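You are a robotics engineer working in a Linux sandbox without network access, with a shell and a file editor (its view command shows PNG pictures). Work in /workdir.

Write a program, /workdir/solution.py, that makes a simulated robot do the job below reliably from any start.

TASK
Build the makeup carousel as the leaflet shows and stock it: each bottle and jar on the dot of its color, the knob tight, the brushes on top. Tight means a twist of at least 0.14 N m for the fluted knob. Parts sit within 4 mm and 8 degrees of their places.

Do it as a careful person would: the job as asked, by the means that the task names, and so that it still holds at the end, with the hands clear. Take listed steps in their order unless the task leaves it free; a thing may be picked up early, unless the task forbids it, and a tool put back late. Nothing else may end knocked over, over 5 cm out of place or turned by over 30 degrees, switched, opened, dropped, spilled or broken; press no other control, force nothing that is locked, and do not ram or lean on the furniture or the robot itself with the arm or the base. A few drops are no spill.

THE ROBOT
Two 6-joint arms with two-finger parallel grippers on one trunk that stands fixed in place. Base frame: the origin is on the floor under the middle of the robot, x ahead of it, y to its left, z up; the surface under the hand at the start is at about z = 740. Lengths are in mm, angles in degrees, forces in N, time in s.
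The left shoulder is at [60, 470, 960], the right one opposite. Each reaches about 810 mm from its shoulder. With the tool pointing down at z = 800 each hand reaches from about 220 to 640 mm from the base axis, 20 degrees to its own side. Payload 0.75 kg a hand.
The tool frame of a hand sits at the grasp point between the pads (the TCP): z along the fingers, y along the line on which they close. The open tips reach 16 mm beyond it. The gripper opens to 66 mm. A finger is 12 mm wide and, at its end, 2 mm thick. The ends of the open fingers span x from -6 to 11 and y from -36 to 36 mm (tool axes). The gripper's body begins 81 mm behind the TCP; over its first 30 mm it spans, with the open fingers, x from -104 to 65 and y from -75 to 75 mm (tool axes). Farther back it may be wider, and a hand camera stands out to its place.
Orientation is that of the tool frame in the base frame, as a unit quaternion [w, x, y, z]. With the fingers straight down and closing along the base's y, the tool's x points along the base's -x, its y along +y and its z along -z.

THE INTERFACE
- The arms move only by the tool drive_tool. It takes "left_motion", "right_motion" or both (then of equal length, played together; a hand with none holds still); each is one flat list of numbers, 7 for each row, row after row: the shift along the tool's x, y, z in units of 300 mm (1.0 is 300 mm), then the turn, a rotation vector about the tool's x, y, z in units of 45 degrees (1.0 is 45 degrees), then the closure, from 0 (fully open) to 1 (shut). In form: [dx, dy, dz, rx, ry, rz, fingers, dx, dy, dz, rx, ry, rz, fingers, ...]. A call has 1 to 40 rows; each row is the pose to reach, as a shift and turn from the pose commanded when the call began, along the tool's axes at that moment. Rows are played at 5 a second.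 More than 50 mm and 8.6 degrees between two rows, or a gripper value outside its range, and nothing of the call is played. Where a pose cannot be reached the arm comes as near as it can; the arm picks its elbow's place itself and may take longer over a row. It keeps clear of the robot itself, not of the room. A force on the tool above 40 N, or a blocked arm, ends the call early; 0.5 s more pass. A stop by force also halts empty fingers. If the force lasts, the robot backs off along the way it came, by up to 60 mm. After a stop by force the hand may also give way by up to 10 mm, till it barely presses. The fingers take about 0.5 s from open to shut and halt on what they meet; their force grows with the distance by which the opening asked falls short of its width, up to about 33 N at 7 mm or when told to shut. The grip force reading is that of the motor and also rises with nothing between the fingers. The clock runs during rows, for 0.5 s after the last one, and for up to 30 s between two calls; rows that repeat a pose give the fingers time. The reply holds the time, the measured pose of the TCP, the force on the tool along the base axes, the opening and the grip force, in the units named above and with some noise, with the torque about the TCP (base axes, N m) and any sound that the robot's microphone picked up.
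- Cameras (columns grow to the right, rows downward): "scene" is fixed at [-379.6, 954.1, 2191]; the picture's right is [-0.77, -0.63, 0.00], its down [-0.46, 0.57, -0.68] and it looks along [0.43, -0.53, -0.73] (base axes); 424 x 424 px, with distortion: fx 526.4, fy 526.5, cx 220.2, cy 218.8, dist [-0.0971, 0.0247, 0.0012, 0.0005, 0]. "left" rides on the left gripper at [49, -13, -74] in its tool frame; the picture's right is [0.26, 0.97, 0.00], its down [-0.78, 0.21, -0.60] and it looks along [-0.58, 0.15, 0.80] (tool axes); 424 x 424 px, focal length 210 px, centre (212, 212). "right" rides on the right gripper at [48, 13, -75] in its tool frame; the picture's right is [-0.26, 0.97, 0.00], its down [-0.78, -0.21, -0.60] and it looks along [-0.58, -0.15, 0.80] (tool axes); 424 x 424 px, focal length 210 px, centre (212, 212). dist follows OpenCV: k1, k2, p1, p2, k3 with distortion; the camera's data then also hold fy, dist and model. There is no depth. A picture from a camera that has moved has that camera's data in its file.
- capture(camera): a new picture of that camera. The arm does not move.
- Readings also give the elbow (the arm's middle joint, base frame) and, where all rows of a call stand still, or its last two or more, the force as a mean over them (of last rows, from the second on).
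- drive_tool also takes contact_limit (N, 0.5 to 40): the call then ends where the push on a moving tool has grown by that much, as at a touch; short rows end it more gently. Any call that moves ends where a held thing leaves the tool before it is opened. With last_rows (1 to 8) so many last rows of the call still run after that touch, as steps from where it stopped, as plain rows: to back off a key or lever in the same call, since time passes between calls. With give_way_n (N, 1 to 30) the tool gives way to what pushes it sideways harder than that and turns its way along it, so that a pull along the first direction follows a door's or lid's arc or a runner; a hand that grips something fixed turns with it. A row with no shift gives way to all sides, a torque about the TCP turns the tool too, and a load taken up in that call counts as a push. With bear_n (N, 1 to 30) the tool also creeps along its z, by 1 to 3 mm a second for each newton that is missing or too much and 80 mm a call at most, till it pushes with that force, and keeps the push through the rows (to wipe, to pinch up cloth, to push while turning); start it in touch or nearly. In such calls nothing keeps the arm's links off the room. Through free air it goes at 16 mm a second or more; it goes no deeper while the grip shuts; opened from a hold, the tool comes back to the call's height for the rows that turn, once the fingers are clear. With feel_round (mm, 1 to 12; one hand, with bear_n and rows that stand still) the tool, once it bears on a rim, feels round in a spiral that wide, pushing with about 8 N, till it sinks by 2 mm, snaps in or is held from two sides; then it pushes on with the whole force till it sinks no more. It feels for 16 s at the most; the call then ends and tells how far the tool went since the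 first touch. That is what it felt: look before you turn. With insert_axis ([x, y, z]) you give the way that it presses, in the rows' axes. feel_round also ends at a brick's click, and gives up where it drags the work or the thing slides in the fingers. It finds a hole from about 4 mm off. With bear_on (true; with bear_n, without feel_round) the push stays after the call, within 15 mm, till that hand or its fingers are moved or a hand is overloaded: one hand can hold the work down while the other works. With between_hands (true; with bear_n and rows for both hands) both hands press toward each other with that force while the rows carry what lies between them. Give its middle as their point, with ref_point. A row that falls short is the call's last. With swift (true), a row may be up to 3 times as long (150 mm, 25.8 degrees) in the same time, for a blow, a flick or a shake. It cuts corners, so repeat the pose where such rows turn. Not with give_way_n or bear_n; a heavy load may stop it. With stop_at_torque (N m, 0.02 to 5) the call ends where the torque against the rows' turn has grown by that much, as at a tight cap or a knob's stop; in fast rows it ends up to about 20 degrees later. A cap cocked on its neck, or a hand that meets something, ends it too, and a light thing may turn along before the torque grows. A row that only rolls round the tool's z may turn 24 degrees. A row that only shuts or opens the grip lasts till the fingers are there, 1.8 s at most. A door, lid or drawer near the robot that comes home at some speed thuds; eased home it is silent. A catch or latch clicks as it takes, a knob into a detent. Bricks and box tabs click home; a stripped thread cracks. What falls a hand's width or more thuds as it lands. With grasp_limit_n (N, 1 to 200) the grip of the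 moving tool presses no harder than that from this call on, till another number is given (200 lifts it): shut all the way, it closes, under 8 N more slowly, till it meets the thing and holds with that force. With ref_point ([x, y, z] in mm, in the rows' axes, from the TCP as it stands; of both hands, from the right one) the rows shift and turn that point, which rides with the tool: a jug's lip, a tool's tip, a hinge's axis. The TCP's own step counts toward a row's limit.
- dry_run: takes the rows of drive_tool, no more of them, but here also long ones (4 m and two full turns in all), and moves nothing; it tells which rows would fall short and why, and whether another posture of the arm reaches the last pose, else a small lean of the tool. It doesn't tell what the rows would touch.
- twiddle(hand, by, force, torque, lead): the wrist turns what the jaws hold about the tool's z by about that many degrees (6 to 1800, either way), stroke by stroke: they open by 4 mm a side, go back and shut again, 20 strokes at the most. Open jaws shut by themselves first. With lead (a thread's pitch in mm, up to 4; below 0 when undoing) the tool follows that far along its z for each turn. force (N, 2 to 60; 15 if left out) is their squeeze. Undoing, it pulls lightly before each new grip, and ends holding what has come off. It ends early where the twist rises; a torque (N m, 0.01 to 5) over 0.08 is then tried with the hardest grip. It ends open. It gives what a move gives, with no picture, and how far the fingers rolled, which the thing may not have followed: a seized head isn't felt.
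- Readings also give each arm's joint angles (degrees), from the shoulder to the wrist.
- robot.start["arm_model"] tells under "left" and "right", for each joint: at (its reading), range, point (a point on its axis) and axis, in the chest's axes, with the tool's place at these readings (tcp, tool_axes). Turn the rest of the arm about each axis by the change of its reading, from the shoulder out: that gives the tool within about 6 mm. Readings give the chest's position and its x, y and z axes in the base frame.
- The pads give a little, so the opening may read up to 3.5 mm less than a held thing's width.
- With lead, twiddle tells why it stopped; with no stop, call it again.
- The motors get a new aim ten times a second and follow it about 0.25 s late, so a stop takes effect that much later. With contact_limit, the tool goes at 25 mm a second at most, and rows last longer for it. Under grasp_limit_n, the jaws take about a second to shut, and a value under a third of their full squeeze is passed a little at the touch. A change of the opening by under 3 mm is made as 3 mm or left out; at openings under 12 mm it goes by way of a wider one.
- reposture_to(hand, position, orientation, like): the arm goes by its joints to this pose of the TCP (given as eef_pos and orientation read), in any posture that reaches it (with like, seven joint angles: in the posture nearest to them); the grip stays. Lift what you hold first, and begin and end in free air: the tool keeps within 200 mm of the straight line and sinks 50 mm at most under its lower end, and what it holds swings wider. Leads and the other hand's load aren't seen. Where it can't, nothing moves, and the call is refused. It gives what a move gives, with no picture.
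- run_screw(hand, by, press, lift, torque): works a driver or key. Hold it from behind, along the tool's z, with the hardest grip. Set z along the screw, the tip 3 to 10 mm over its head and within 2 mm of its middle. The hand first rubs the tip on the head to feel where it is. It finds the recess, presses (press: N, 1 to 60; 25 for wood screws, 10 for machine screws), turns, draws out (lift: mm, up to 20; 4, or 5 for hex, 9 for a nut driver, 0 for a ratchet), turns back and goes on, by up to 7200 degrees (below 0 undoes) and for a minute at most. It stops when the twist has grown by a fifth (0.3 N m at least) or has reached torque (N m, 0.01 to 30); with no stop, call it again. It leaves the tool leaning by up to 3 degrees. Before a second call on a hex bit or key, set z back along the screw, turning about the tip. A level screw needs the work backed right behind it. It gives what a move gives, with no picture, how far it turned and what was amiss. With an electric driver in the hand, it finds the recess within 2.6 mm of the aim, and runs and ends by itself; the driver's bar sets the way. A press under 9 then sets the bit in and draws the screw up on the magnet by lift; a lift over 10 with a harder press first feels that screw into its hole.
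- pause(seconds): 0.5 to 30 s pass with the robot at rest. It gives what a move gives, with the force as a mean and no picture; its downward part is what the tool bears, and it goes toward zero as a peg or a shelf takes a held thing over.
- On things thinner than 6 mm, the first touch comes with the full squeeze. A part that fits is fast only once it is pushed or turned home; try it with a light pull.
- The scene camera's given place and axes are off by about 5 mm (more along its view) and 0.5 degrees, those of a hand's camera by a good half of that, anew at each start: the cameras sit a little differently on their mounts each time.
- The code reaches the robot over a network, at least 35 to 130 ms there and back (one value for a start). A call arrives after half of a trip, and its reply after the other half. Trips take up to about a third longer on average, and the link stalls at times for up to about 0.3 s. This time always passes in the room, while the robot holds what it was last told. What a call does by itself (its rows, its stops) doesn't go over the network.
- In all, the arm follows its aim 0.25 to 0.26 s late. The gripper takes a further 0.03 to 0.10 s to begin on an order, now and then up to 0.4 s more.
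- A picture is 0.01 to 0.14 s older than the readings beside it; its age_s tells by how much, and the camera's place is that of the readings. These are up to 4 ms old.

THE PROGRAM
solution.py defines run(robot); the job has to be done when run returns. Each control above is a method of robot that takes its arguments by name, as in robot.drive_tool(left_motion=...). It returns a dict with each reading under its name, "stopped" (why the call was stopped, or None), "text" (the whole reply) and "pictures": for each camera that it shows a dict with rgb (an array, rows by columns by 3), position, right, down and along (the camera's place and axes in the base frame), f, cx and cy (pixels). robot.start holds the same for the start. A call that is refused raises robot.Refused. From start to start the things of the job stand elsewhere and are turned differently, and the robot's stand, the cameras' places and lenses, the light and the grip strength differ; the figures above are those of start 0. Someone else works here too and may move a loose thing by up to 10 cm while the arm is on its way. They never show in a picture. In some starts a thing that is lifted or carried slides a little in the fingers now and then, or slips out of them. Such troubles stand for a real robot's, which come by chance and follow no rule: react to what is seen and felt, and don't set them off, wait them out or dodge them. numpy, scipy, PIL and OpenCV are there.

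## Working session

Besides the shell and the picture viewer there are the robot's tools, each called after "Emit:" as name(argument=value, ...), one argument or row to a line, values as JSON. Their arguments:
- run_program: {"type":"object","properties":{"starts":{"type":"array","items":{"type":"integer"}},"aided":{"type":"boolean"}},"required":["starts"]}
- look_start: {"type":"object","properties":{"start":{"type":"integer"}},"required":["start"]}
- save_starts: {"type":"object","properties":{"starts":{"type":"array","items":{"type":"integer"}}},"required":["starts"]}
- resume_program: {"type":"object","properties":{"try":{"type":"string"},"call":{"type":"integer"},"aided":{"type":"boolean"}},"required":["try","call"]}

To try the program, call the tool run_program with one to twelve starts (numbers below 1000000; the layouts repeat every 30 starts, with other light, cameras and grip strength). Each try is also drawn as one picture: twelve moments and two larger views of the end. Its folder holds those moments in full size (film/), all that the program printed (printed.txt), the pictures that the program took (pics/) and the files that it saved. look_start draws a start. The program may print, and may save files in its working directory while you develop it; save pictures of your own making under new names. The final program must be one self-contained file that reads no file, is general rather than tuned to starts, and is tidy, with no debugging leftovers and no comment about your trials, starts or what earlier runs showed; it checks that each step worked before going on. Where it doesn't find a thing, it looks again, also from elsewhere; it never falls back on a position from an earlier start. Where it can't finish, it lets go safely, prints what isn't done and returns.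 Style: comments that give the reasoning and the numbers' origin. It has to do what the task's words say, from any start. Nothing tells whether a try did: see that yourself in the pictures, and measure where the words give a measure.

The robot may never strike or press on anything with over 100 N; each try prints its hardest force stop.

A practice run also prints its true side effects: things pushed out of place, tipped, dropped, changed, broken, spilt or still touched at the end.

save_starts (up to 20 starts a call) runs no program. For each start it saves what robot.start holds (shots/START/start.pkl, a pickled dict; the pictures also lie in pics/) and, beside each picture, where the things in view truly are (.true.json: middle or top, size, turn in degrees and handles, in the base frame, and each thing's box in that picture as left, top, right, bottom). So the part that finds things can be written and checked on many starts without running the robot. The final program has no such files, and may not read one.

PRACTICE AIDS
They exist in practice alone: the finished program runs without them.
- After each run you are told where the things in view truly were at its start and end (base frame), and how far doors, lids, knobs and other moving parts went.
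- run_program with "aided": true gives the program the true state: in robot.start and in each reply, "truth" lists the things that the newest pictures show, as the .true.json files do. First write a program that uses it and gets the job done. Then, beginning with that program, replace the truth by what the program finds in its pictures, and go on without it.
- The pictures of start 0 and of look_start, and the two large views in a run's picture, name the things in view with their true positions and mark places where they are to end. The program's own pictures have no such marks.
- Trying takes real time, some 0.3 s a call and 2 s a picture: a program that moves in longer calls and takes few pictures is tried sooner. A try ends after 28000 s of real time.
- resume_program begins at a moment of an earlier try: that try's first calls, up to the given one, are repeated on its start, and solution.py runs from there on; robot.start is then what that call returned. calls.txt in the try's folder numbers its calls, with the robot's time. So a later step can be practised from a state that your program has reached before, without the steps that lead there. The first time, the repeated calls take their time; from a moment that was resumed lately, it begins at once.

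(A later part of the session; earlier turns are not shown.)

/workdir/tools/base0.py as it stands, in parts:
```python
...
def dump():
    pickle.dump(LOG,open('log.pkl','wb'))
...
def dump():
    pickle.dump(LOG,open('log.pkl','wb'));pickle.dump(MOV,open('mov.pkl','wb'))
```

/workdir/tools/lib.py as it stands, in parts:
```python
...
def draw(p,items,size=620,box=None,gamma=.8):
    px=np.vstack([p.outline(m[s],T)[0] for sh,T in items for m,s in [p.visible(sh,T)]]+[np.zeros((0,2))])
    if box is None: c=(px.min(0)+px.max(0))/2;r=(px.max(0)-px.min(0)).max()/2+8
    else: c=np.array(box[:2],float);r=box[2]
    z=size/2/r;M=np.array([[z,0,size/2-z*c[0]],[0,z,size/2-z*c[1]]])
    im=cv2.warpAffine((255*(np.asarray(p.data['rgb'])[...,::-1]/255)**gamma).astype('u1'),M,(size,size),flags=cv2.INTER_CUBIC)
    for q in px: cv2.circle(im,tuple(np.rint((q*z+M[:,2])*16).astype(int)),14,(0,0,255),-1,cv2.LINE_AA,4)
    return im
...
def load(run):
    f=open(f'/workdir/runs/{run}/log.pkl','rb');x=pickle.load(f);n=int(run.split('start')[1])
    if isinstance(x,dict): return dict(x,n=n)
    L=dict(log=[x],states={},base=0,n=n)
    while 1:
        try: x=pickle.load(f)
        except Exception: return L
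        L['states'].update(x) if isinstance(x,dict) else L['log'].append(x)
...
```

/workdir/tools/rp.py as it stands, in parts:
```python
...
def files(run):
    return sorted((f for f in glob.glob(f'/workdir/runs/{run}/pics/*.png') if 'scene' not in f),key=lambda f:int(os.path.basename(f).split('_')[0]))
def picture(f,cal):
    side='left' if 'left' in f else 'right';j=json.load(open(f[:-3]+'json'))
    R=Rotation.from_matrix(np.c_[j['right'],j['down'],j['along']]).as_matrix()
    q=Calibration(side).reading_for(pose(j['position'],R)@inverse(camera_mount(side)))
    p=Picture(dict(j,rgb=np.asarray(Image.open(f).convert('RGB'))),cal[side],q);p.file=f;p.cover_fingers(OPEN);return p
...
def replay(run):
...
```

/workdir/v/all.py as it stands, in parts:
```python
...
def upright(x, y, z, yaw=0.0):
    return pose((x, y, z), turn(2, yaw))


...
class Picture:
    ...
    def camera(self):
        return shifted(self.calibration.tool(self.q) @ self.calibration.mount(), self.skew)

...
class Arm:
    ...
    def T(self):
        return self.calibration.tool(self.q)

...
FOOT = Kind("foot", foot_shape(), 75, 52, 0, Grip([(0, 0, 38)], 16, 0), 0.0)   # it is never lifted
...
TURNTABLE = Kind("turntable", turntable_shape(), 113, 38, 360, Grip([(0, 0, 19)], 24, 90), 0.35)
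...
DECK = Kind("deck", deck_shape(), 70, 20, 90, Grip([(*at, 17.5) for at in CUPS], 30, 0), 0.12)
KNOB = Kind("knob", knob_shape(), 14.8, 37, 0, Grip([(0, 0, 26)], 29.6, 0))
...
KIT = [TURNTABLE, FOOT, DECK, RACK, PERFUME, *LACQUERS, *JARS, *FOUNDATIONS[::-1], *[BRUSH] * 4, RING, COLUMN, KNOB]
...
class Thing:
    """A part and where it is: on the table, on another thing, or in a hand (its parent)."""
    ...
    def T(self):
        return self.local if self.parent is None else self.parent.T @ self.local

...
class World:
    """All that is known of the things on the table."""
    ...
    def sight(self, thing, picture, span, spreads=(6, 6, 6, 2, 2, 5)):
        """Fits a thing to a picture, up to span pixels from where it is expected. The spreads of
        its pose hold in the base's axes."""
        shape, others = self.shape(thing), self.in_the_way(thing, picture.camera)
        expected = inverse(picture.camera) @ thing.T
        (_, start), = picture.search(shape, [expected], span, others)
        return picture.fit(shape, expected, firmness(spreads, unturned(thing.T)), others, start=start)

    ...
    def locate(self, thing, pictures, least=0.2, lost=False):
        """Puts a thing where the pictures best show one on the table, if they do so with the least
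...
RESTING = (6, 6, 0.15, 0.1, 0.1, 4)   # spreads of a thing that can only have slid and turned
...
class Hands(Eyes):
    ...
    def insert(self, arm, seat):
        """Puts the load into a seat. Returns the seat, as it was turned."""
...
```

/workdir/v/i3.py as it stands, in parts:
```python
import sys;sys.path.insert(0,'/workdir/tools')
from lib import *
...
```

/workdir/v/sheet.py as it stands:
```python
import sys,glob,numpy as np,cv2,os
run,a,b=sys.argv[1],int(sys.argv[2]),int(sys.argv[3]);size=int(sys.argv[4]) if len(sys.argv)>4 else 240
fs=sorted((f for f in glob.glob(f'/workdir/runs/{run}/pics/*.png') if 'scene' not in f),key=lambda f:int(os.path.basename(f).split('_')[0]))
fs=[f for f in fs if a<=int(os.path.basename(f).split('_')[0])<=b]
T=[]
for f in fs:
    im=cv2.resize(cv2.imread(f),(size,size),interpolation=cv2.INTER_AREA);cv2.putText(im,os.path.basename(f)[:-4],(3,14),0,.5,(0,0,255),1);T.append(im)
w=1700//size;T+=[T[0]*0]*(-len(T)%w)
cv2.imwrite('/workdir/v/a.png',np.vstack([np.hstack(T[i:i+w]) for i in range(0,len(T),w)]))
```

```bash
cd /workdir; cat src/g_arm.py; grep -n "def knob_shape" -A22 src/c_parts.py; grep -n "def deck_shape" -A25 src/c_parts.py;  grep -n "def column_shape" -A25 src/c_parts.py
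```

```text
# -------------------------------------------------------------------------------- motion

OPEN = 66.0
PAD = np.array([1.5, 0.0, 8.0])   # the middle of the pads, in the tool's frame
STIFFNESS = np.array([0.75, 4.6, 4.0, 1.4, 0.65, 0.18])   # N m for a degree between aim and reading
# Friction: by how many degrees each joint's aim leads its reading at rest (row 0), while it
# moves up (row 1) and while it moves down (row -1), and how much a short move of it scatters.
LEAD = np.array([[0, -0.15, 0, 0, 0, 0], [0.1, 0.95, 0.45, 0.35, 0.22, 0.2], [-0.1, 0.15, -0.45, -0.35, -0.22, -0.2]])
SHOULDER_LEAD = (0, -0.1, -0.22)   # in the same rows: what each N m of the arm's own weight adds
SHOULDER_LIMIT = 11.6   # N m of weight; under more, the shoulder does not rise
SCATTER = np.array([0.06, 0.15, 0.15, 0.2, 0.13, 0.15])


class Trouble(Exception):
    """A step did not work; the message says how."""


class Arm:
    """One arm. It takes true poses, and makes up for its readings' errors and its friction."""

    def __init__(self, robot, side):
        self.robot, self.side = robot, side
        self.calibration = Calibration(side)
        self.closure = 0.0
        self.held, self.width = None, 0.0   # its load, and how wide that is between the pads
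        self.skew = None   # while it watches the other hand: the shift that makes the two see alike
        self.mate = None
        self.note(robot.start)
        self.aim = self.q.copy()
        self.bias = np.zeros(6)   # what the last moves needed on top of LEAD

    def note(self, reply):
        self.reply = reply
        self.q = read_joints(self.side, reply)
        self.gap = reply[self.side + "_finger_gap"]
        if self.mate and self.mate.reply is not reply:   # an arm at rest creeps by millimetres
            self.mate.note(reply)

    @property
    def T(self):
        return self.calibration.tool(self.q)

    @property
    def watcher(self):
        """The arm whose camera best shows how this one's load meets its seat."""
        return self if self.mate.skew is None else self.mate

    @property
    def mass(self):
        return self.held.kind.mass if self.held else 0.0

    def balls(self, q, gap):
        """Balls that fill the hand and the forearm."""
        T, joints = self.calibration.tool(q), chain(self.side, self.calibration.true_joints(q))[1]
        hand = hand_balls(self.side, round(gap))
        forearm = np.c_[np.linspace(joints[3], joints[2], 8), np.full(8, 40)]
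        return np.vstack([np.c_[carry(T, hand[:, :3]), hand[:, 3]], forearm])

    def reading_for(self, T):
        q = self.calibration.reading_for(T)
        if q is None:
            raise Trouble("the %s arm cannot reach there" % self.side)
        return q

    def lead(self, q, ways):
        weight = gravity_load(self.side, q)
        lead = LEAD[ways, np.arange(6)] + self.bias - (gravity_load(self.side, q, self.mass) - weight) / STIFFNESS
        lead[1] = min(lead[1] + SHOULDER_LEAD[ways[1]] * weight[1], 69.8 - q[1])   # its range ends at 70
        return lead

    def play(self, aims, **options):
        """Plays joint aims as rows. Returns False if the robot ended the call early."""
        # Within the limits for a row. Under a heavy load, haste reads as a force and stops the call.
        steps, longest = [self.aim], 40 if self.mass < 0.2 else 16
        for aim in aims:
            d = offset(chain(self.side, steps[-1])[0], chain(self.side, aim)[0])
            rolls = np.array_equal(steps[-1][:5], aim[:5])
            n = 1 + int(max(norm(d[:3]) / longest, norm(d[3:]) / (16 if rolls else 7.5)))
            steps += list(np.linspace(steps[-1], aim, n + 1)[1:])
        # Twenty rows turn by less than half a circle, so their rotation vectors stay unambiguous.
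        for first in range(1, len(steps), 20):
            start, batch = chain(self.side, self.aim)[0], steps[first:first + 20]
            rows = [np.r_[offset(start, chain(self.side, aim)[0]) / np.repeat((300, 45), 3), self.closure]
                    for aim in batch]
            try:
                self.note(self.robot.drive_tool(**{self.side + "_motion": np.ravel(rows).tolist()}, **options))
            except self.robot.Refused as refusal:
                raise Trouble("a move was refused (%s)" % refusal)
            if self.reply["stopped"] or "out of reach" in self.reply["text"]:
                self.take_aim()
                return False
            self.aim = batch[-1]
        return True

    def take_aim(self):
        """Rows count from the commanded pose. Where a call has left that unknown, this sets it."""
        self.aim = self.q.copy()
        at, turned, joints = (self.reply[self.side + key] for key in ("_eef_pos", "_orientation", "_joint angles"))
        with contextlib.suppress(self.robot.Refused):
            self.note(self.robot.reposture_to(hand=self.side, position=at, orientation=turned, like=joints))

    @property
    def grips(self):
        # The pads give by up to 3.5 mm, and by 1.3 mm on the thin dividers.
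        return self.held is not None and self.gap > max(self.width - 5, 1.2)

    def track(self, readings, free=True):
        """Leads the joints through a list of readings. In free air, it learns from how they follow."""
        aims, before, ways, runs, self.skew = [], self.q, np.zeros(6, int), np.zeros(6), None
        for q in readings:
            step = np.where(np.abs(q - before) > 0.03, q - before, 0)
            runs = np.where(step * ways < 0, 0, runs) + np.abs(step)
            ways = np.where(step != 0, np.sign(step).astype(int), ways)
            before = before + step
            aims.append(q + self.lead(q, ways))
        finished = self.play(aims + aims[-1:])
        if self.held and not self.grips:
            raise Trouble("the %s slipped out of the fingers" % self.held.name)
        if not finished:
            raise Trouble("the %s arm was stopped" % self.side)
        if free:
            self.bias += 0.5 * np.clip(readings[-1] - self.q, -1, 1) * (ways != 0)

    def straight(self, A, B, step):
        """Readings along the straight way between two poses, with a gentle start and end."""
        d = offset(A, B)
        n = 2 + int(1.5 * max(norm(d[:3]) / step, norm(d[3:]) / 7))
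        return [self.reading_for(A @ nudge(d * share)) for share in eased(n)]

    def line(self, T, step=25, free=True):
        self.track(self.straight(self.T, T, step), free)

    def settle(self, T, point, spreads, tries=8):
        """Corrects until a point that rides with the tool is where it would be with the tool at T,
        to within spreads (shifts and turns in the base's axes)."""
        frame = pose(point, T[:3, :3].T)
        for attempt in range(tries + 1):
            miss = offset(self.T @ frame, T @ frame) / spreads
            # That is five times the scatter of a move, and more force than friction feigns.
            if attempt and miss[2] * spreads[2] < -5 and self.reply[self.side + "_force"][2] > 7:
                self.relax()
                raise Trouble("the %s hand has come down on something" % self.side)
            if norm(miss) < 1 or attempt == tries:
                return
            J = transfer(inverse(frame)) @ jacobian(self.side, self.q) / np.array(spreads)[:, None]
            # Each joint that moves adds its scatter, so as few as possible are to move.
            offers = []
            for chosen in itertools.product((0, 1), repeat=6):
                A = J * chosen
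                step = np.linalg.solve(A.T @ A + np.eye(6) / 4, A.T @ miss)
                offers.append((norm(miss - A @ step) ** 2 + norm(A * SCATTER) ** 2, step))
            self.track([self.q + min(offers[1:], key=lambda offer: offer[0])[1]])

    def roll(self, angle):
        """Rolls the downward hand to an angle. Returns the twist (N m) that the wrist then bears,
        its own friction included: the mean of what its lag and the torque reading tell."""
        for step in np.linspace(self.aim[5], angle, 2 + int(abs(angle - self.aim[5]) / 160))[1:]:
            if not self.play([np.r_[self.aim[:5], step]] * 2):
                raise Trouble("the %s wrist was stopped" % self.side)
        return ((self.aim[5] - self.q[5]) * STIFFNESS[5] + self.reply[self.side + "_torque"][2]) / 2

    def open_to(self, gap):
        if abs(self.closure - (1 - min(gap, OPEN) / OPEN)) > 0.01:
            self.closure = 1 - min(gap, OPEN) / OPEN
            self.play([self.aim] * 2)

    def shut(self):
        self.closure = 1.0
        self.play([self.aim] * 2, grasp_limit_n=200)

    def relax(self):
        """Stops pressing on what the hand has met."""
        self.play([self.q + self.lead(self.q, np.zeros(6, int))] * 2)

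    def look(self):
        picture = Picture(self.robot.capture(camera=self.side)["pictures"][self.side], self.calibration, self.q)
        picture.cover_fingers(self.gap)
        if self.skew is not None:
            picture.skew = self.skew
        return picture


def eased(n):
    return (1 - np.cos(np.pi * np.arange(1, n + 1) / n)) / 2


def swing(a, b):
    """Readings between two postures, by the joints."""
    n = 2 + int(1.5 * np.max(np.abs(b - a) / (4, 4, 5, 7, 7, 7)))
    return [a + (b - a) * share for share in eased(n)]
157:def knob_shape():
158-    s = Shape(1.47)
159-    s.barrel(None, 8.7, 0, 20)   # the hub and the flutes mirror whatever is near
160-    s.circle(8.7, 0)
161-    s.barrel(None, 14.7, 20, 34)
162-    s.circle(14.4, 20)
163-    s.solid("gold", prism(polygon(11.9), 34, 37))
164-    s.circle(11.9, 37)
165-    return s
166-
167-
168-def brush_shape():
169-    s = Shape()
170-    s.barrel("black", 11.5, 1.2, 30.7)
171-    s.circle(11.5, 1.2, "black")
172-    s.barrel(None, 11.8, 30.7, 41.3)   # the ferrule mirrors whatever is near
173-    s.circle(11.8, 30.7)
174-    s.circle(11.9, 41.3)
175-    head = ((11.5, 41.3), (15.7, 56), (17.1, 61.5), (14.7, 68.2))
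176-    for low, high in zip(head, head[1:]):
177-        s.flank(*low, *high, "bristle")
178-    s.circle(*head[-1])
179-    for r, z0, z1 in ((11.5, 41.3, 48), (13.5, 48, 56), (15.7, 56, 65), (14.7, 65, 68.2)):
144:def deck_shape():
145-    s = Shape(2.93)
146-    s.circle(69.2, 0.8, "pink")
147-    s.circle(69.5, DECK_FLOOR)
148-    s.loop(rectangle(16.8, 16.8), DECK_FLOOR, hole=True)
149-    s.solid("pink", prism(polygon(69.2), 0, DECK_FLOOR), prism(rectangle(16.8, 16.8), -1, 9))
150-    for at in CUPS:
151-        s.barrel("pink", 15.7, DECK_FLOOR, 19.2, at, bore=12.4)
152-        s.circle(15.4, 20.7, at=at)
153-        s.circle(12.4, 19.9, at=at, hole=True)
154-    return s
155-
156-
157-def knob_shape():
158-    s = Shape(1.47)
159-    s.barrel(None, 8.7, 0, 20)   # the hub and the flutes mirror whatever is near
160-    s.circle(8.7, 0)
161-    s.barrel(None, 14.7, 20, 34)
162-    s.circle(14.4, 20)
163-    s.solid("gold", prism(polygon(11.9), 34, 37))
164-    s.circle(11.9, 37)
165-    return s
166-
167-
168-def brush_shape():
169-    s = Shape()
90:def column_shape():
91-    s = Shape()
92-    s.block("white", rectangle(32, 32), 0, 102.3)
93-    s.loop(rectangle(32, 32), 0)
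94-    s.block("white", rectangle(16, 16), 102.3, 106.3)
95-    s.barrel("steel", 4, 106.3, 122)
96-    s.circle(4, 122)
97-    for yaw, y in itertools.product(range(0, 360, 90), (3.9, -3.9)):
98-        s.block("white", rectangle(7, 3.2, (19.5, y), yaw), 0, 98)
99-    return s
100-
101-
102-PLATE = np.array([(-44, 0), (44, 0), (44, 50), (7.9, 100), (-44, 100)], float)   # x and z; tall side at -x
103-
104-
105-def divider_shape():
106-    s = Shape()
107-    s.plate("pink", PLATE, 2, np.eye(4))
108-    return s
109-
110-
111-RACK_SLOTS = [upright(0, 42 - 28 * i, 4, 180 * i) for i in range(4)]
112-
113-
114-def in_slot(shift):
115-    """How a divider rests that has fallen back so far toward one end of its slot, which is 90 mm long
```

```bash
cd /workdir; python3 v/sheet.py 052_start140 727 833 280
```

```text
(no output)
```

View /workdir/v/a.png

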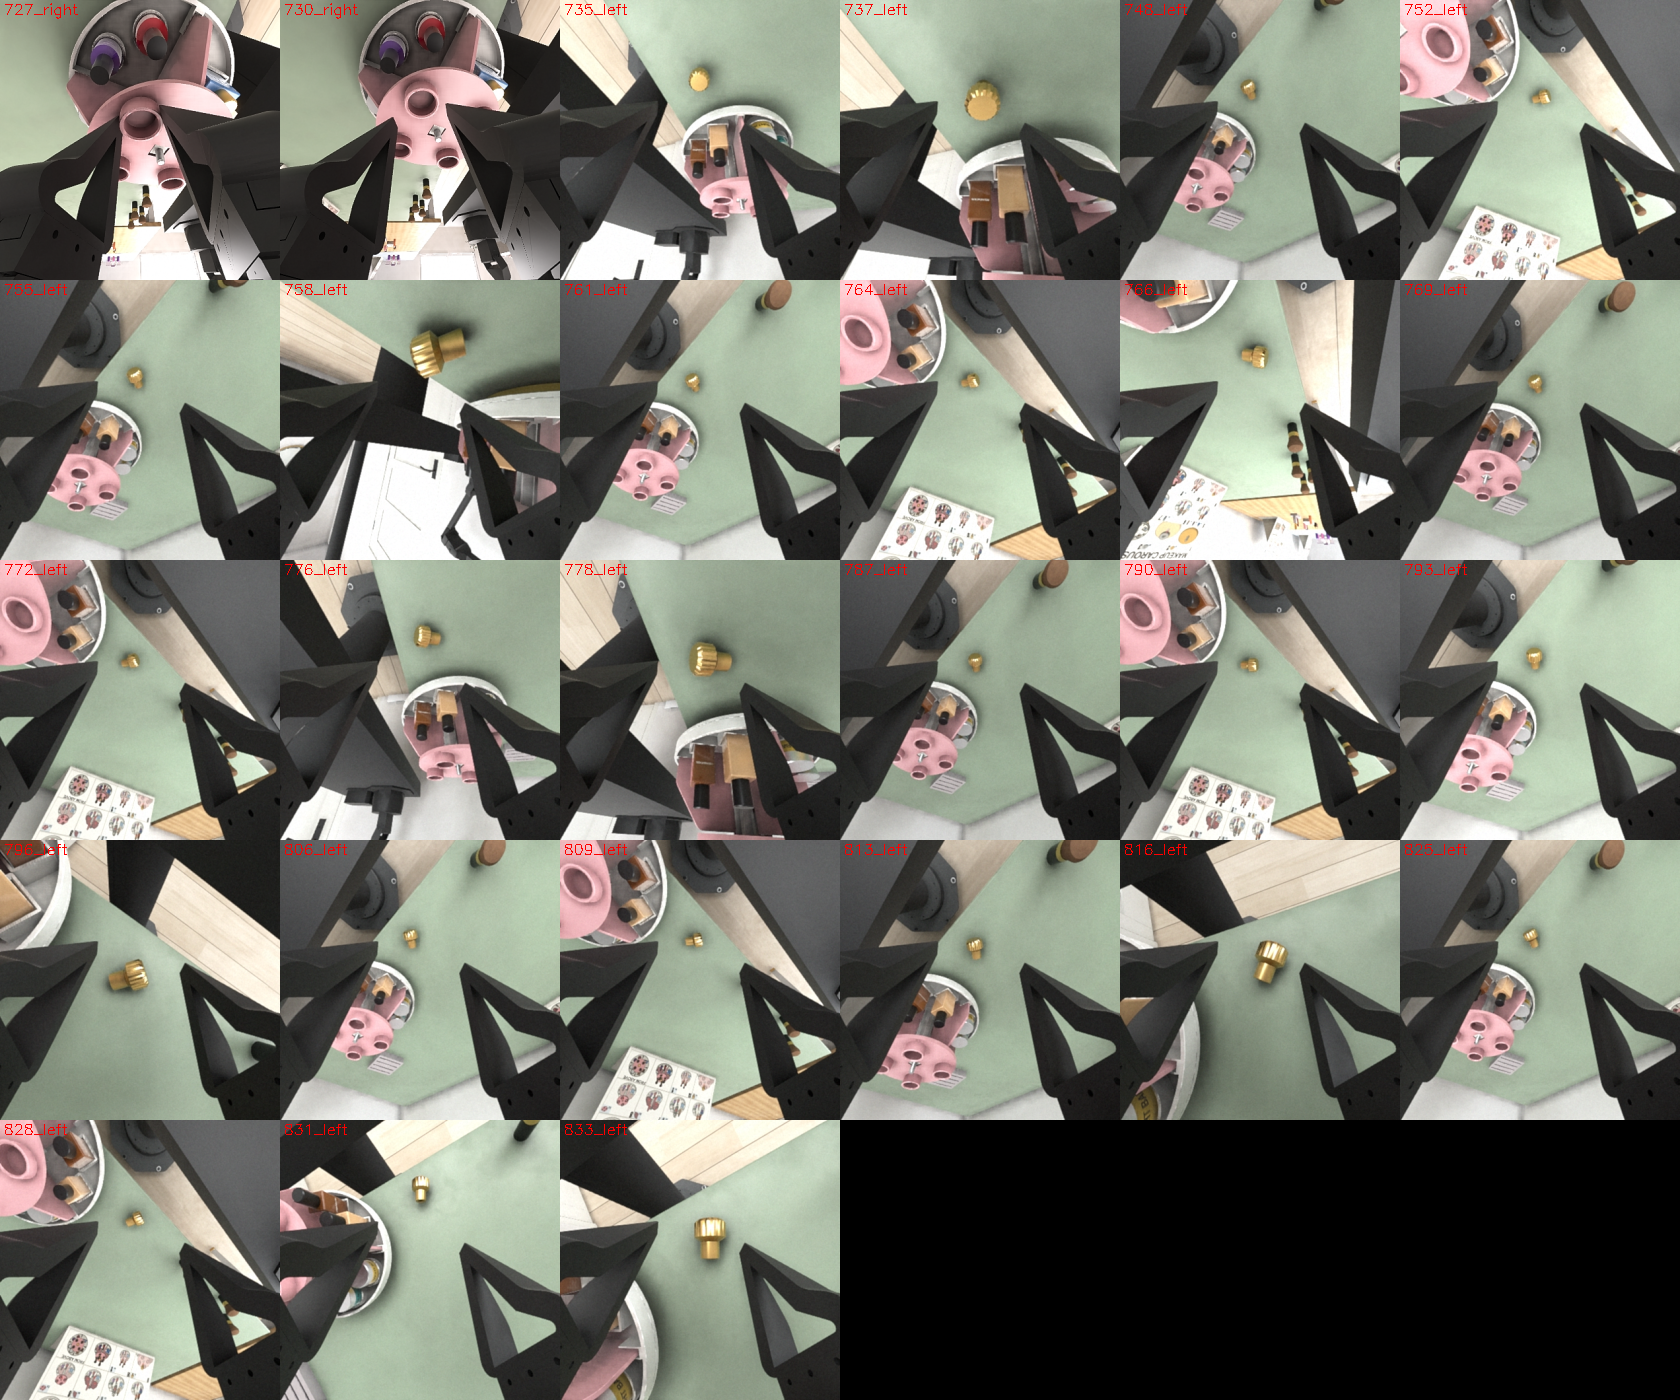

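```bash
cd /workdir; cat > v/k140.py <<'E'
import sys;sys.path.insert(0,'/workdir/tools')
from rp import *
import os
run='052_start140'
if not os.path.exists('v/s140.pkl'):
    h,P,err=replay(run);print(err)
    pickle.dump(([(a.side,a.calibration) for a in h.arms],[(KIT.index(t.kind) if t.kind in KIT else -1,t.T) for t in h.world.things],h.world.table),open('v/s140.pkl','wb'))
cal,things,table=pickle.load(open('v/s140.pkl','rb'));cal=dict(cal)
W=World();W.table=table
W.things=[Thing(FOOT,upright(336,-32,740)),Thing(TURNTABLE,upright(336,-32,766)),Thing(DECK,upright(336,-32,873))]
knob=Thing(KNOB,upright(298,151,740));W.things.append(knob)
F={int(os.path.basename(f).split('_')[0]):f for f in files(run)}
ims=[]
for a,b,cs in ((748,752,[755,758]),(761,764,[766]),(769,772,[776,778]),(787,790,[793,796]),(806,809,[813,816]),(825,828,[831,833])):
    ps=[picture(F[a],cal),picture(F[b],cal)]
    ok=W.locate(knob,ps,0.3,lost=True)
    print(a,ok,knob.T[:3,3].round(1),knob.T[:3,2].round(2))
    for p in ps+[picture(F[c],cal) for c in cs]:
        fit=W.sight(knob,p,8,RESTING);T=p.camera@fit.T
        print('   ',os.path.basename(p.file),round(fit.match,2),T[:3,3].round(1),T[:3,2].round(2))
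        ims.append(draw(p,[(KNOB.shape,fit.T)],280))
        cv2.putText(ims[-1],os.path.basename(p.file),(3,14),0,.5,(0,0,255),1)
ims+=[ims[0]*0]*(-len(ims)%6)
cv2.imwrite('v/a.png',np.vstack([np.hstack(ims[i:i+6]) for i in range(0,len(ims),6)]))
E
python3 v/k140.py
```

```text
748 True [299.6 153.2 777. ] [ 0.  0. -1.]
    748_left.png 0.73 [298.8 151.4 777. ] [-0. -0. -1.]
    752_left.png 0.73 [299.3 150.3 777. ] [-0.  0. -1.]
    755_left.png 0.66 [298.5 151.9 777. ] [-0. -0. -1.]
    758_left.png 0.52 [306.6 154.1 777. ] [ 0. -0. -1.]
761 True [299.8 152.1 777. ] [ 0.  0. -1.]
    761_left.png 0.7 [299.2 152.3 777. ] [-0. -0. -1.]
    764_left.png 0.62 [299.2 151.4 777. ] [ 0.  0. -1.]
    766_left.png 0.64 [299.4 149.8 777. ] [ 0. -0. -1.]
769 True [299.4 150.7 777. ] [ 0.  0. -1.]
    769_left.png 0.75 [298.8 150.9 777. ] [ 0. -0. -1.]
    772_left.png 0.66 [299.1 150.8 777. ] [-0.  0. -1.]
    776_left.png 0.57 [300.9 152.8 777. ] [-0. -0. -1.]
    778_left.png 0.56 [303.1 155.5 777. ] [ 0.  0. -1.]
787 True [311.8 160.4 777. ] [ 0.  0. -1.]
    787_left.png 0.76 [307.1 158.  777. ] [ 0.  0. -1.]
    790_left.png 0.8 [310.3 159.2 777. ] [ 0. -0. -1.]
    793_left.png 0.75 [307.1 157.9 777. ] [ 0.  0. -1.]
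    796_left.png 0.67 [310.2 155.6 777. ] [ 0.  0. -1.]
806 True [294.  166.8 754.5] [ 0.87 -0.5   0.  ]
    806_left.png 0.61 [290.6 168.5 754.5] [ 0.91 -0.42 -0.  ]
    809_left.png 0.7 [292.5 169.5 754.5] [ 0.79 -0.62 -0.  ]
    813_left.png 0.58 [289.3 169.8 754.5] [ 0.82 -0.57  0.  ]
    816_left.png 0.61 [291.  167.9 754.5] [ 0.87 -0.5  -0.  ]
825 True [323.1 156.5 754.5] [-0.91  0.4   0.  ]
    825_left.png 0.7 [320.2 153.6 754.5] [-0.9   0.43 -0.  ]
    828_left.png 0.7 [320.2 154.7 754.5] [-0.92  0.39 -0.  ]
    831_left.png 0.88 [320.8 155.  754.5] [-0.92  0.39 -0.  ]
    833_left.png 0.76 [320.6 154.5 754.5] [-0.92  0.39 -0.  ]
```

View /workdir/v/a.png

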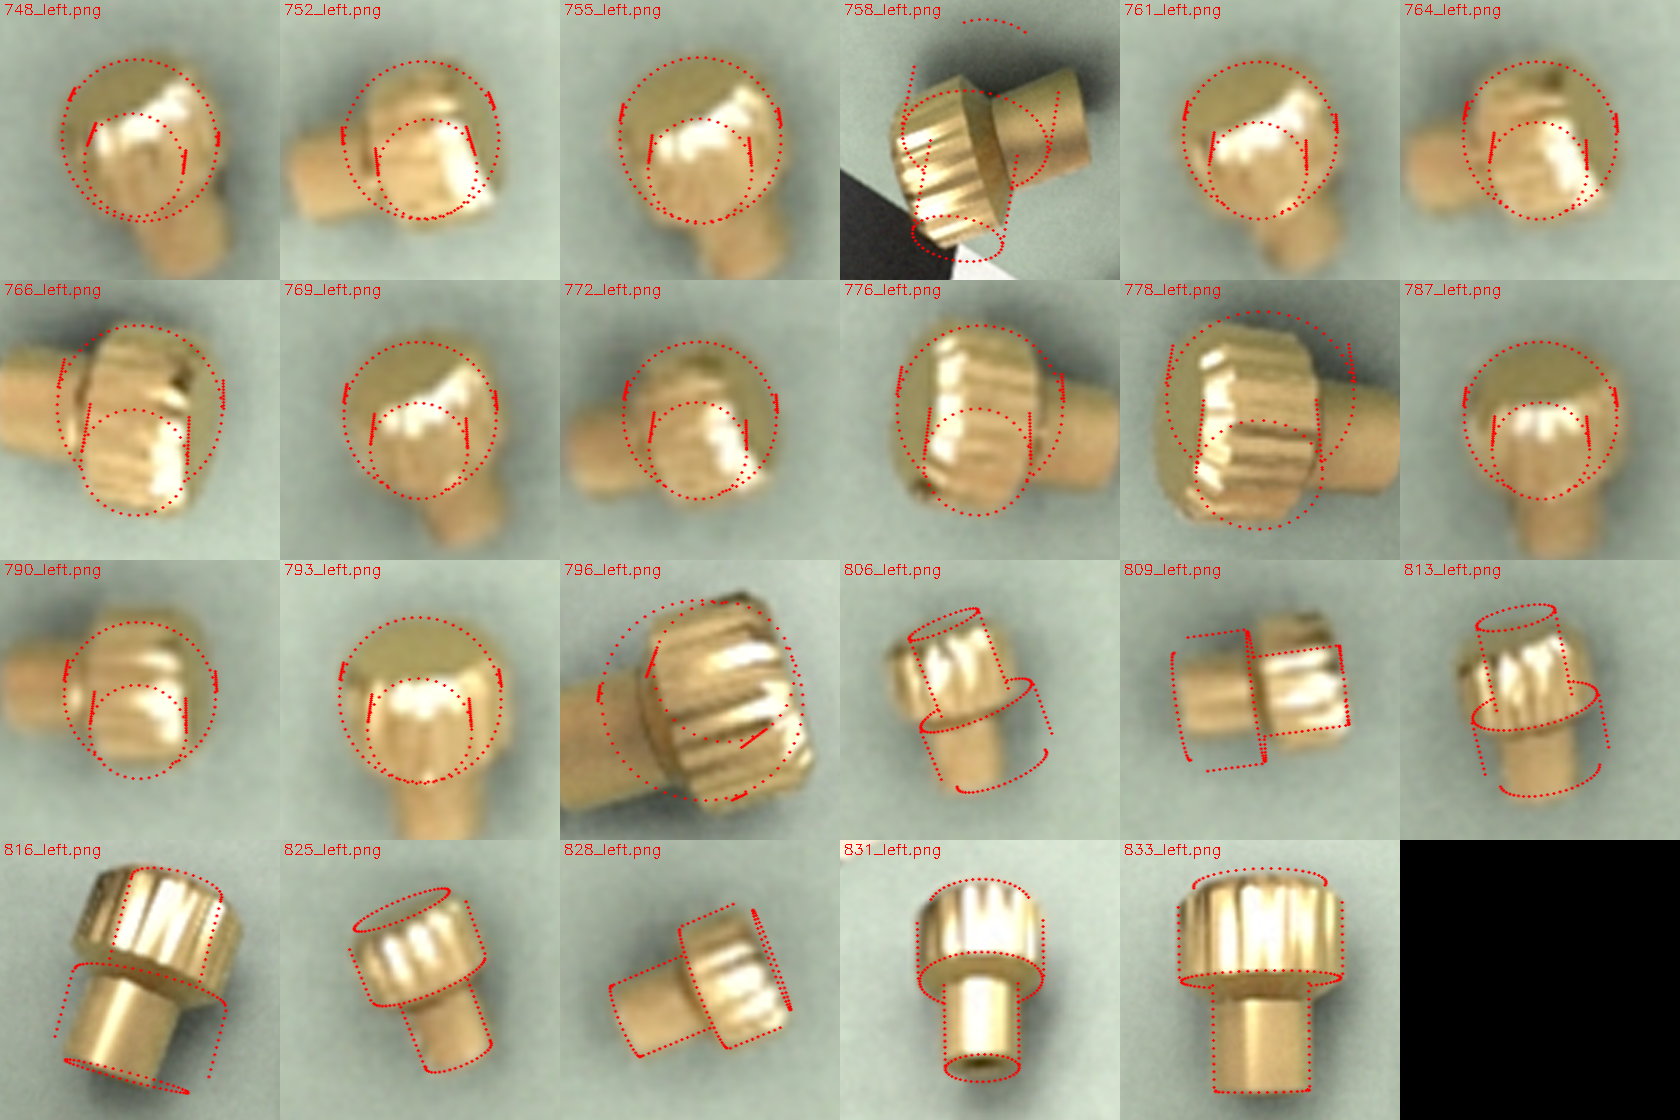

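```bash
cd /workdir; cat src/d_view.py; sed -n 1,200p src/b_shape.py
```

```text
# ------------------------------------------------------------------------------ pictures

FAINTEST_EDGE = 4.0   # grey levels a pixel: about twice what the grain makes
EDGE_NOISE = 0.8      # px; neighbouring points err together, so more than one point's scatter

# Each paint's log(R/G), log(B/G) and log brightness, less those of the table top, which takes
# out a camera's cast and exposure.
GREY = np.array([0.09, 0.11])
PAINTS = {"table": (0, 0, -0.05), "white": (0.09, 0.11, 0.1), "steel": (0.09, 0.12, 0.1), "black": (0.09, 0.08, -1.2),
          "gold": (0.29, -0.33, -0.1), "pink": (0.37, 0.16, 0), "rack": (0.17, 0.14, -0.2),
          "red": (0.95, 0.12, -0.6), "purple": (0.37, 0.68, -0.45), "yellow": (0.21, -0.6, -0.4),
          "teal": (-0.52, 0.04, -0.55), "blue": (-0.25, 0.41, -0.15), "tan": (0.27, -0.145, -0.1),
          "brown": (0.43, -0.23, -0.7), "bristle": (0.38, -0.08, -0.4)}

# A fitted pose, its inverse covariance, the share of the visible outline that lies on edges,
# and the share of the outline that is visible.
Fit = collections.namedtuple("Fit", "T info match visible")


def evidence(fit):
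    """How much speaks for a fit. About a quarter of any outline finds edges by chance."""
    return fit.visible * (fit.match - 0.25)


def tint(rgb):
    logs = np.log(np.asarray(rgb, np.float32) + 4)
    return np.stack([logs[..., 0] - logs[..., 1], logs[..., 2] - logs[..., 1], logs.mean(-1)], -1)


def likeness(tints, paint):
    """From 0 to 1, how well tints (relative to the table's) go with a paint."""
    if paint == "ground":   # the table, or the robot's black plate behind it
        return np.maximum(likeness(tints, "table"), 0.6 * likeness(tints, "black"))
    ideal = np.array(PAINTS[paint], np.float32)
    off = tints - ideal
    if paint == "black":
        return np.clip((-0.5 - tints[..., 2]) / 0.4, 0, 1) * (np.abs(off[..., :2]).max(-1) < 0.25)
    # Gloss, shade and blur change a paint's saturation and brightness much more than its hue.
    depth = norm(ideal[:2] - GREY)
    x, y = unit(ideal[:2] - GREY) if depth > 0.05 else (1, 0)
    miss = (((off[..., 0] * x + off[..., 1] * y) / (0.04 + 0.45 * depth ** 1.5)) ** 2
            + ((off[..., 1] * x - off[..., 0] * y) / (0.04 + 0.07 * depth)) ** 2 + (off[..., 2] / 0.6) ** 2)
    return 1 / (1 + (miss / 2) ** 2)


class Picture:
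    """One picture of a hand camera, with the arm's calibration and its joint readings then."""

    def __init__(self, data, calibration, q):
        self.data, self.calibration, self.q = data, calibration, q
        self.skew = np.zeros(3)   # a correction of the camera's place
        self.focal = data["f"]
        # The given centre counts from the picture's corner, arrays from the first pixel's middle.
        self.centre = np.array([data["cx"], data["cy"]]) - 0.5
        self.smooth = self.blurred(0.6)
        self.open = np.ones(self.smooth.shape[:2], bool)

    def blurred(self, by):
        return cv2.GaussianBlur(np.asarray(self.data["rgb"], np.float32), (0, 0), by)

    @property
    def camera(self):
        return shifted(self.calibration.tool(self.q) @ self.calibration.mount(), self.skew)

    def slopes(self):
        soft = self.blurred(1.0)
        return (np.stack([cv2.Sobel(soft, -1, 1, 0), cv2.Sobel(soft, -1, 0, 1)], -1) / 8).astype(np.float16)

    def tints(self):
        soft = self.blurred(1.0)
        tints = tint(soft)
        red, blue = tints[..., 0], tints[..., 1]
        green = self.open & (np.abs(red + blue + 0.25) < 0.12) & (np.abs(red - blue - 0.08) < 0.32)
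        tints -= np.median(tints[green], 0) if green.sum() > 500 else np.float32((-0.04, -0.2, 4.85))
        # An overexposed pixel has lost the camera's cast along with its colour.
        tints[(soft.min(-1) > 215) & (soft.max(-1) > 243)] = PAINTS["white"]
        return tints

    def clear_of(self, bodies):
        """The pixels that show none of some convex bodies, given by points in the camera's frame."""
        covered = np.zeros(self.open.shape, np.uint8)
        for points in bodies:
            cv2.fillConvexPoly(covered, cv2.convexHull(np.rint(self.project(points)).astype(np.int32)), 1)
        return cv2.dilate(covered, np.ones((5, 5), np.uint8)) == 0

    def cover_fingers(self, gap):
        self.open = self.clear_of(carry(inverse(self.calibration.mount()), corners) for corners in fingers(gap))
        self.open[-42:] = False   # the gripper's rail

    def without(self, things):
        """A copy that leaves out what these things account for."""
        bodies = [carry(inverse(self.camera) @ t.T, t.kind.balls[:, :3]) for t in things]
        rest = copy.copy(self)
        rest.tints, rest.slopes = self.tints, self.slopes
        rest.open = self.open & self.clear_of(points for points in bodies if points[:, 2].min() > 20)
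        return rest

    def project(self, points):
        return points[..., :2] / np.maximum(points[..., 2:], 1.0) * self.focal + self.centre

    def rays(self, pixels):
        flat = (np.asarray(pixels, float) - self.centre) / self.focal
        return np.concatenate([flat, np.ones_like(flat[..., :1])], -1)

    def shows(self, pixels):
        i = np.rint(pixels).astype(int)
        size = np.array(self.open.shape[::-1])
        inside = ((i >= 3) & (i < size - 3)).all(-1)
        i = np.clip(i, 0, size - 1)
        return inside & self.open[i[..., 1], i[..., 0]]

    def sample(self, pixels):
        pixels = pixels.astype(np.float32)
        return cv2.remap(self.smooth, pixels[..., 0], pixels[..., 1], cv2.INTER_CUBIC, borderMode=cv2.BORDER_REPLICATE)

    def outline(self, marks, T):
        """Pixels and inward normals of edge points of a part at T (in the camera's frame)."""
        points = carry(T, marks[:, :3])
        pixels = self.project(points)
        run = self.project(points + marks[:, 3:6] @ T[:3, :3].T) - pixels
        return pixels, unit(run)[:, ::-1] * (1, -1), np.linalg.norm(run, axis=1) * points[:, 2] / self.focal

    def visible(self, shape, T, others=(), most=4000):
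        """Which of a shape's edge points this picture shows; others are (shape, pose) in the way."""
        eye = inverse(T)[:3, 3]
        marks = shape.edges(eye)
        marks = marks[::1 + len(marks) // most]
        pixels, _, length = self.outline(marks, T)
        seen = self.shows(pixels) & (length > 0.12) & (carry(T, marks[:, :3])[:, 2] > 15)
        for other, where in [(shape, T), *others]:
            i = np.flatnonzero(seen)
            back = inverse(where)
            seen[i] = ~other.hides(carry(back @ T, marks[i, :3]), back[:3, 3])
        return marks, seen

    def edge_strength(self, pixels, normals, cues, steps):
        """Colour slope across each edge at the given steps along its normal."""
        along = normals[:, ::-1] * (1, -1)
        grid = pixels[:, None] + np.r_[steps[0] - 0.5, steps, steps[-1] + 0.5][:, None] * normals[:, None]
        colour = sum(self.sample(grid + k * along[:, None]) for k in (-1, 0, 1)) / 3
        slope = colour[:, 2:] - colour[:, :-2]
        agrees = (slope * cues[:, None]).sum(-1) >= 0
        return np.linalg.norm(slope, axis=-1) * agrees

    def nearest_edges(self, pixels, normals, cues, reach):
        """How far along each normal the likeliest edge lies, and its strength (0 for none)."""
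        steps = np.arange(-np.ceil(reach) - 0.5, np.ceil(reach) + 0.6, 0.5)
        s = self.edge_strength(pixels, normals, cues, steps)
        before, here, after = s[:, :-2], s[:, 1:-1], s[:, 2:]
        peak = (here >= before) & (here > after) & (here > FAINTEST_EDGE)
        merit = peak * np.sqrt(here) * np.exp(-0.5 * (steps[1:-1] / (0.6 * reach)) ** 2)
        row, k = np.arange(len(s)), merit.argmax(1)
        a, b, c = before[row, k], here[row, k], after[row, k]
        fine = np.clip(0.25 * (a - c) / np.minimum(a - 2 * b + c, -1e-6), -0.25, 0.25)
        return steps[1:-1][k] + fine, b * peak[row, k]

    def fit(self, shape, T, prior, others=(), reaches=(4, 3, 2.5, 2, 1.5, 1.5), start=None):
        """Slides a shape onto the picture's edges; prior is the firmness of the expected pose T."""
        expected, T = T, T if start is None else start
        for i, reach in enumerate(reaches):
            if i % 3 == 0:
                marks, seen = self.visible(shape, T, others)
                marks = marks[seen]
            if len(marks) < 12:
                return Fit(T, np.zeros((6, 6)), 0.0, 0.0)
            pixels, normals, _ = self.outline(marks, T)
            points = carry(T, marks[:, :3])
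            # Close up, the shapes' own errors of about 0.6 mm are more than a pixel.
            slack = np.clip(0.6 * self.focal / points[:, 2], 0.9, 1.8)
            reach = max(reach, np.median(slack) + 0.6)
            gaps, strength = self.nearest_edges(pixels, normals, marks[:, 6:], reach)
            pull = np.c_[normals, -(normals * points[:, :2]).sum(1) / points[:, 2]] * self.focal / points[:, 2:]
            pull = pull @ T[:3, :3]
            J = np.c_[pull, np.radians(np.cross(marks[:, :3], pull))]
            step, back = np.zeros(6), offset(T, expected)
            for _ in range(3):
                miss = gaps - J @ step
                weight = np.minimum(strength / 15, 1) / (1 + (miss * 4 / reach) ** 2) / EDGE_NOISE ** 2
                info = J.T @ (J * weight[:, None])
                step = np.linalg.solve(info + prior, J.T @ (weight * gaps) + prior @ back)
            T = T @ nudge(step)
        return Fit(T, info, float(np.mean((strength > 0) & (np.abs(miss) < slack))), len(marks) / len(seen))

    def search(self, shape, guesses, span, others=()):
        """Slides each guess by up to span pixels onto the most edges. Returns (score, pose) of each."""
        results = []
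        for T in guesses:
            marks, seen = self.visible(shape, T, others, most=400)
            marks = marks[seen]
            if len(marks) < 12:
                results.append((0.0, T))
                continue
            pixels, normals, _ = self.outline(marks, T)
            grid = np.rint(pixels).astype(int)[:, :, None] + np.arange(-span, span + 1)
            grid = np.clip(grid, 0, len(self.open) - 1)
            slope = np.einsum("nvuck,nk->nvuc", self.slopes[grid[:, 1, :, None], grid[:, 0, None, :]], normals)
            agrees = np.einsum("nvuc,nc->nvu", slope, marks[:, 6:]) >= 0
            score = (np.minimum(np.linalg.norm(slope, axis=-1), 12) * agrees).mean(0)
            v, u = np.unravel_index(score.argmax(), score.shape)
            results.append((score.max(), self.slid(T, pixels.mean(0), (u - span, v - span))))
        return results

    def paint_match(self, shape, T, height):
        """From 0 to 1, how well the colours along a solid part's axis go with its paints."""
        points = np.outer(np.linspace(0.1, 0.95, 18) * height, UP)
        pixels = np.rint(self.project(carry(T, points))).astype(int)
        paints = [shape.solids[k][0] for k in shape.cast(points, inverse(T)[:3, 3])[0]]
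        alike = [likeness(self.tints[v, u], paint) for (u, v), paint in zip(pixels, paints)
                 if paint and self.shows(np.array([u, v]))]
        return np.mean(alike or [0.85])   # with no paint in sight, what a true match mostly gets

    def slid(self, T, pixel, by):
        """The pose T, swung about the camera so that its picture moves by so many pixels."""
        swing = np.cross(unit(self.rays(pixel)), unit(self.rays(np.add(pixel, by))))
        return nudge(np.r_[0, 0, 0, np.degrees(swing)]) @ T

# -------------------------------------------------------------------------------- shapes

# What is known of the colour on the inner side of an edge, as a direction in RGB.
CUES = collections.defaultdict(lambda: (0, 0, 0), white=(1, 1, 1), black=(-1, -1, -1), red=(1, -1, 0),
                               pink=(1, -1, 0), teal=(-1, 1, 0), blue=(-1, 0, 1), purple=(0, -1, 1),
                               bristle=(1, -0.5, -1), **dict.fromkeys(("gold", "yellow", "tan", "brown"), (1, 0, -1)))


class Shape:
    """A part as the camera sees it: points on its edges, and painted solids that can hide them."""

    def __init__(self, spacing=1.93):
        self.spacing = spacing
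        self.marks = np.zeros((0, 9))   # point, tangent (the inner side on its left), cue
        self.flanks = []
        self.ridges = np.zeros((0, 15))   # marks, and the normals of the two faces that meet there
        self.solids = []

    def _mark(self, points, tangents, paint):
        columns = np.broadcast_arrays(points, tangents, np.array(CUES[paint], float))
        self.marks = np.vstack([self.marks, np.hstack(columns)])

    def line(self, a, b, paint=None):
        a, b = np.array(a, float), np.array(b, float)
        n = max(1, round(norm(b - a) / self.spacing))
        self._mark(a + np.outer((np.arange(n) + 0.5) / n, b - a), unit(b - a), paint)

    def loop(self, corners, z, paint=None, hole=False):
        corners = list(corners[::-1] if hole else corners)
        for a, b in zip(corners, corners[1:] + corners[:1]):
            self.line((*a, z), (*b, z), paint)

    def circle(self, r, z, paint=None, at=(0, 0), hole=False):
        n = max(10, round(2 * np.pi * r / self.spacing))
        a = np.arange(n) * 2 * np.pi / n
        ring = np.c_[np.cos(a), np.sin(a), 0 * a]
        self._mark(ring * r + (*at, z), np.cross(UP, ring) * (-1 if hole else 1), paint)

    def flank(self, r0, z0, r1, z1, paint=None, at=(0, 0)):
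        """The outline of a cone's or cylinder's side, which moves with the viewpoint."""
        self.flanks.append((r0, z0, r1, z1, CUES[paint], np.array([*at, 0.0])))

    def plate(self, paint, corners, half, T):
        """A thin plate in the x-z plane of T. Its edges lie too close together to be told apart, so
        only those count that make its outline."""
        for a, b in zip(corners, np.roll(corners, -1, 0)):
            for y in (-half, half):
                edge = Shape(self.spacing)
                edge.line(*carry(T, np.insert([a, b] if y < 0 else [b, a], 1, y, axis=1)), paint)
                normals = np.ravel(np.array([(0, y, 0), (b[1] - a[1], 0, a[0] - b[0])]) @ T[:3, :3].T)
                self.ridges = np.vstack([self.ridges, np.c_[edge.marks, np.tile(normals, (len(edge.marks), 1))]])
        faces = prism(corners, -half, half, T[:3, :3] @ turn(0, 90))
        faces[:, 3] += faces[:, :3] @ T[:3, 3]
        self.solid(paint, faces)

    def solid(self, paint, outer, bore=None):
        self.solids.append((paint, outer, bore))

    def barrel(self, paint, r, z0, z1, at=(0, 0), bore=None):
        self.flank(r, z0, r, z1, paint, at)
        self.solid(paint, prism(polygon(r, at), z0, z1), bore and prism(polygon(bore * 1.01, at), z0 - 1, z1 + 1))

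    def block(self, paint, corners, z0, z1):
        self.loop(corners, z1)
        for c in corners:
            self.line((*c, z0), (*c, z1))
        self.solid(paint, prism(corners, z0, z1))

    def joined(self, other, height):
        """This shape with the edges of another one that stands on its axis."""
        both = copy.copy(self)
        both.marks = np.vstack([self.marks, other.marks + np.r_[UP * height, np.zeros(6)]])
        both.flanks = self.flanks + [(r0, z0 + height, r1, z1 + height, *rest)
                                     for r0, z0, r1, z1, *rest in other.flanks]
        return both

    def edges(self, eye):
        """All edge points for a viewpoint in the part's frame, hidden ones included."""
        facing = np.einsum("nfk,nk->fn", self.ridges[:, 9:].reshape(-1, 2, 3), eye - self.ridges[:, :3]) > 0
        ridges = self.ridges[:, :9].copy()
        ridges[:, 3:6] *= np.subtract(*facing, dtype=int)[:, None]
        marks, below = [self.marks.copy(), ridges], None
        # Seen from below, a level edge has its inner side on the other hand.
        marks[0][(self.marks[:, 2] > eye[2]) & (self.marks[:, 5] == 0), 3:6] *= -1
        for r0, z0, r1, z1, cue, at in self.flanks:
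            e = eye - at
            slope = (r1 - r0) / (z1 - z0)
            spread = np.arccos(np.clip((r0 + slope * (e[2] - z0)) / max(norm(e[:2]), 1e-6), -1, 1))
            n = max(1, round((z1 - z0) / self.spacing))
            t = (np.arange(n)[:, None] + 0.5) / n
            for way in (1, -1):
                angle = np.arctan2(e[1], e[0]) + way * spread
                out = np.array([np.cos(angle), np.sin(angle), 0])
                a, b = at + out * r0 + UP * z0, at + out * r1 + UP * z1
                # Seen from inside the cone's shadow, the side has no outline.
                tangent = unit(b - a) * way * (0.15 < spread < np.pi - 0.15)
                marks.append(np.hstack(np.broadcast_arrays(a + t * (b - a), tangent, np.array(cue, float))))
                if below and below[:2] == (r0, z0):   # between two sides, it runs along their ridge
                    angles = np.arctan2(e[1], e[0]) + way * np.arange(below[2], spread, self.spacing / r0)
                    ring = np.c_[np.cos(angles), np.sin(angles), 0 * angles]
                    marks.append(np.c_[at + ring * r0 + UP * z0, np.cross(UP, ring), np.tile(cue, (len(ring), 1))])
            below = (r1, z1, spread)
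        return np.vstack(marks)

    def cast(self, points, eye, margin=0.0):
        """For each point, the solid that the eye sees on the way to it (-1 for none) and how far
        that is along the way from the point (0) to the eye (1)."""
        which, where = np.full(len(points), -1), np.zeros(len(points))
        for k, (_, outer, bore) in enumerate(self.solids):
            near, far = crossing(outer, points, eye, -margin)
            i = np.flatnonzero(far > near)
            if bore is not None and len(i):
                enter, leave = crossing(bore, points[i], eye, margin)
                far[i] = np.where(leave < far[i], far[i], np.minimum(enter, far[i]))
            seen = far > np.maximum(near, where)
            which[seen], where[seen] = k, far[seen]
        return which, where

    def hides(self, points, eye):
        return self.cast(points, eye, 0.2)[0] >= 0

    def distance(self, points):
        """How far each point lies outside the part, at the least."""
        return np.min([outside(outer, points) if bore is None else
                       np.maximum(outside(outer, points), -outside(bore, points))
                       for _, outer, bore in self.solids], 0)


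def polygon(r, at=(0, 0)):
    n = 24 if r < 40 else 48
    a = np.arange(n) * 2 * np.pi / n
    return np.c_[np.cos(a), np.sin(a)] * r + at


def rectangle(length, width, at=(0, 0), yaw=0):
    corners = np.array([(-1, -1), (1, -1), (1, 1), (-1, 1)]) * (length / 2, width / 2) + at
    return corners @ turn(2, yaw)[:2, :2].T


def prism(corners, z0, z1, R=np.eye(3)):
    """A convex prism as rows (normal, distance) of its faces; corners run anticlockwise."""
    corners = np.asarray(corners, float)
    sides = unit(np.roll(corners, -1, 0) - corners)
    normals = np.c_[sides[:, 1], -sides[:, 0], 0 * sides[:, 0]]
    distances = np.r_[(normals[:, :2] * corners).sum(1), z1, -z0]
    return np.c_[np.vstack([normals, UP, -UP]) @ R.T, distances]


def outside(faces, points):
    return (points @ faces[:, :3].T - faces[:, 3]).max(1)


def crossing(faces, points, eye, margin):
    """From where to where (0 to 1) the way from each point to the eye is inside a convex solid."""
    start = points @ faces[:, :3].T - faces[:, 3] - margin
    fall = start - (faces[:, :3] @ eye - faces[:, 3] - margin)
    t = start / np.where(np.abs(fall) < 1e-9, 1e-9, fall)
    entering = fall > -1e-9
    return np.where(entering, t, 0).max(1).clip(0), np.where(entering, 1, t).min(1).clip(None, 1)
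```

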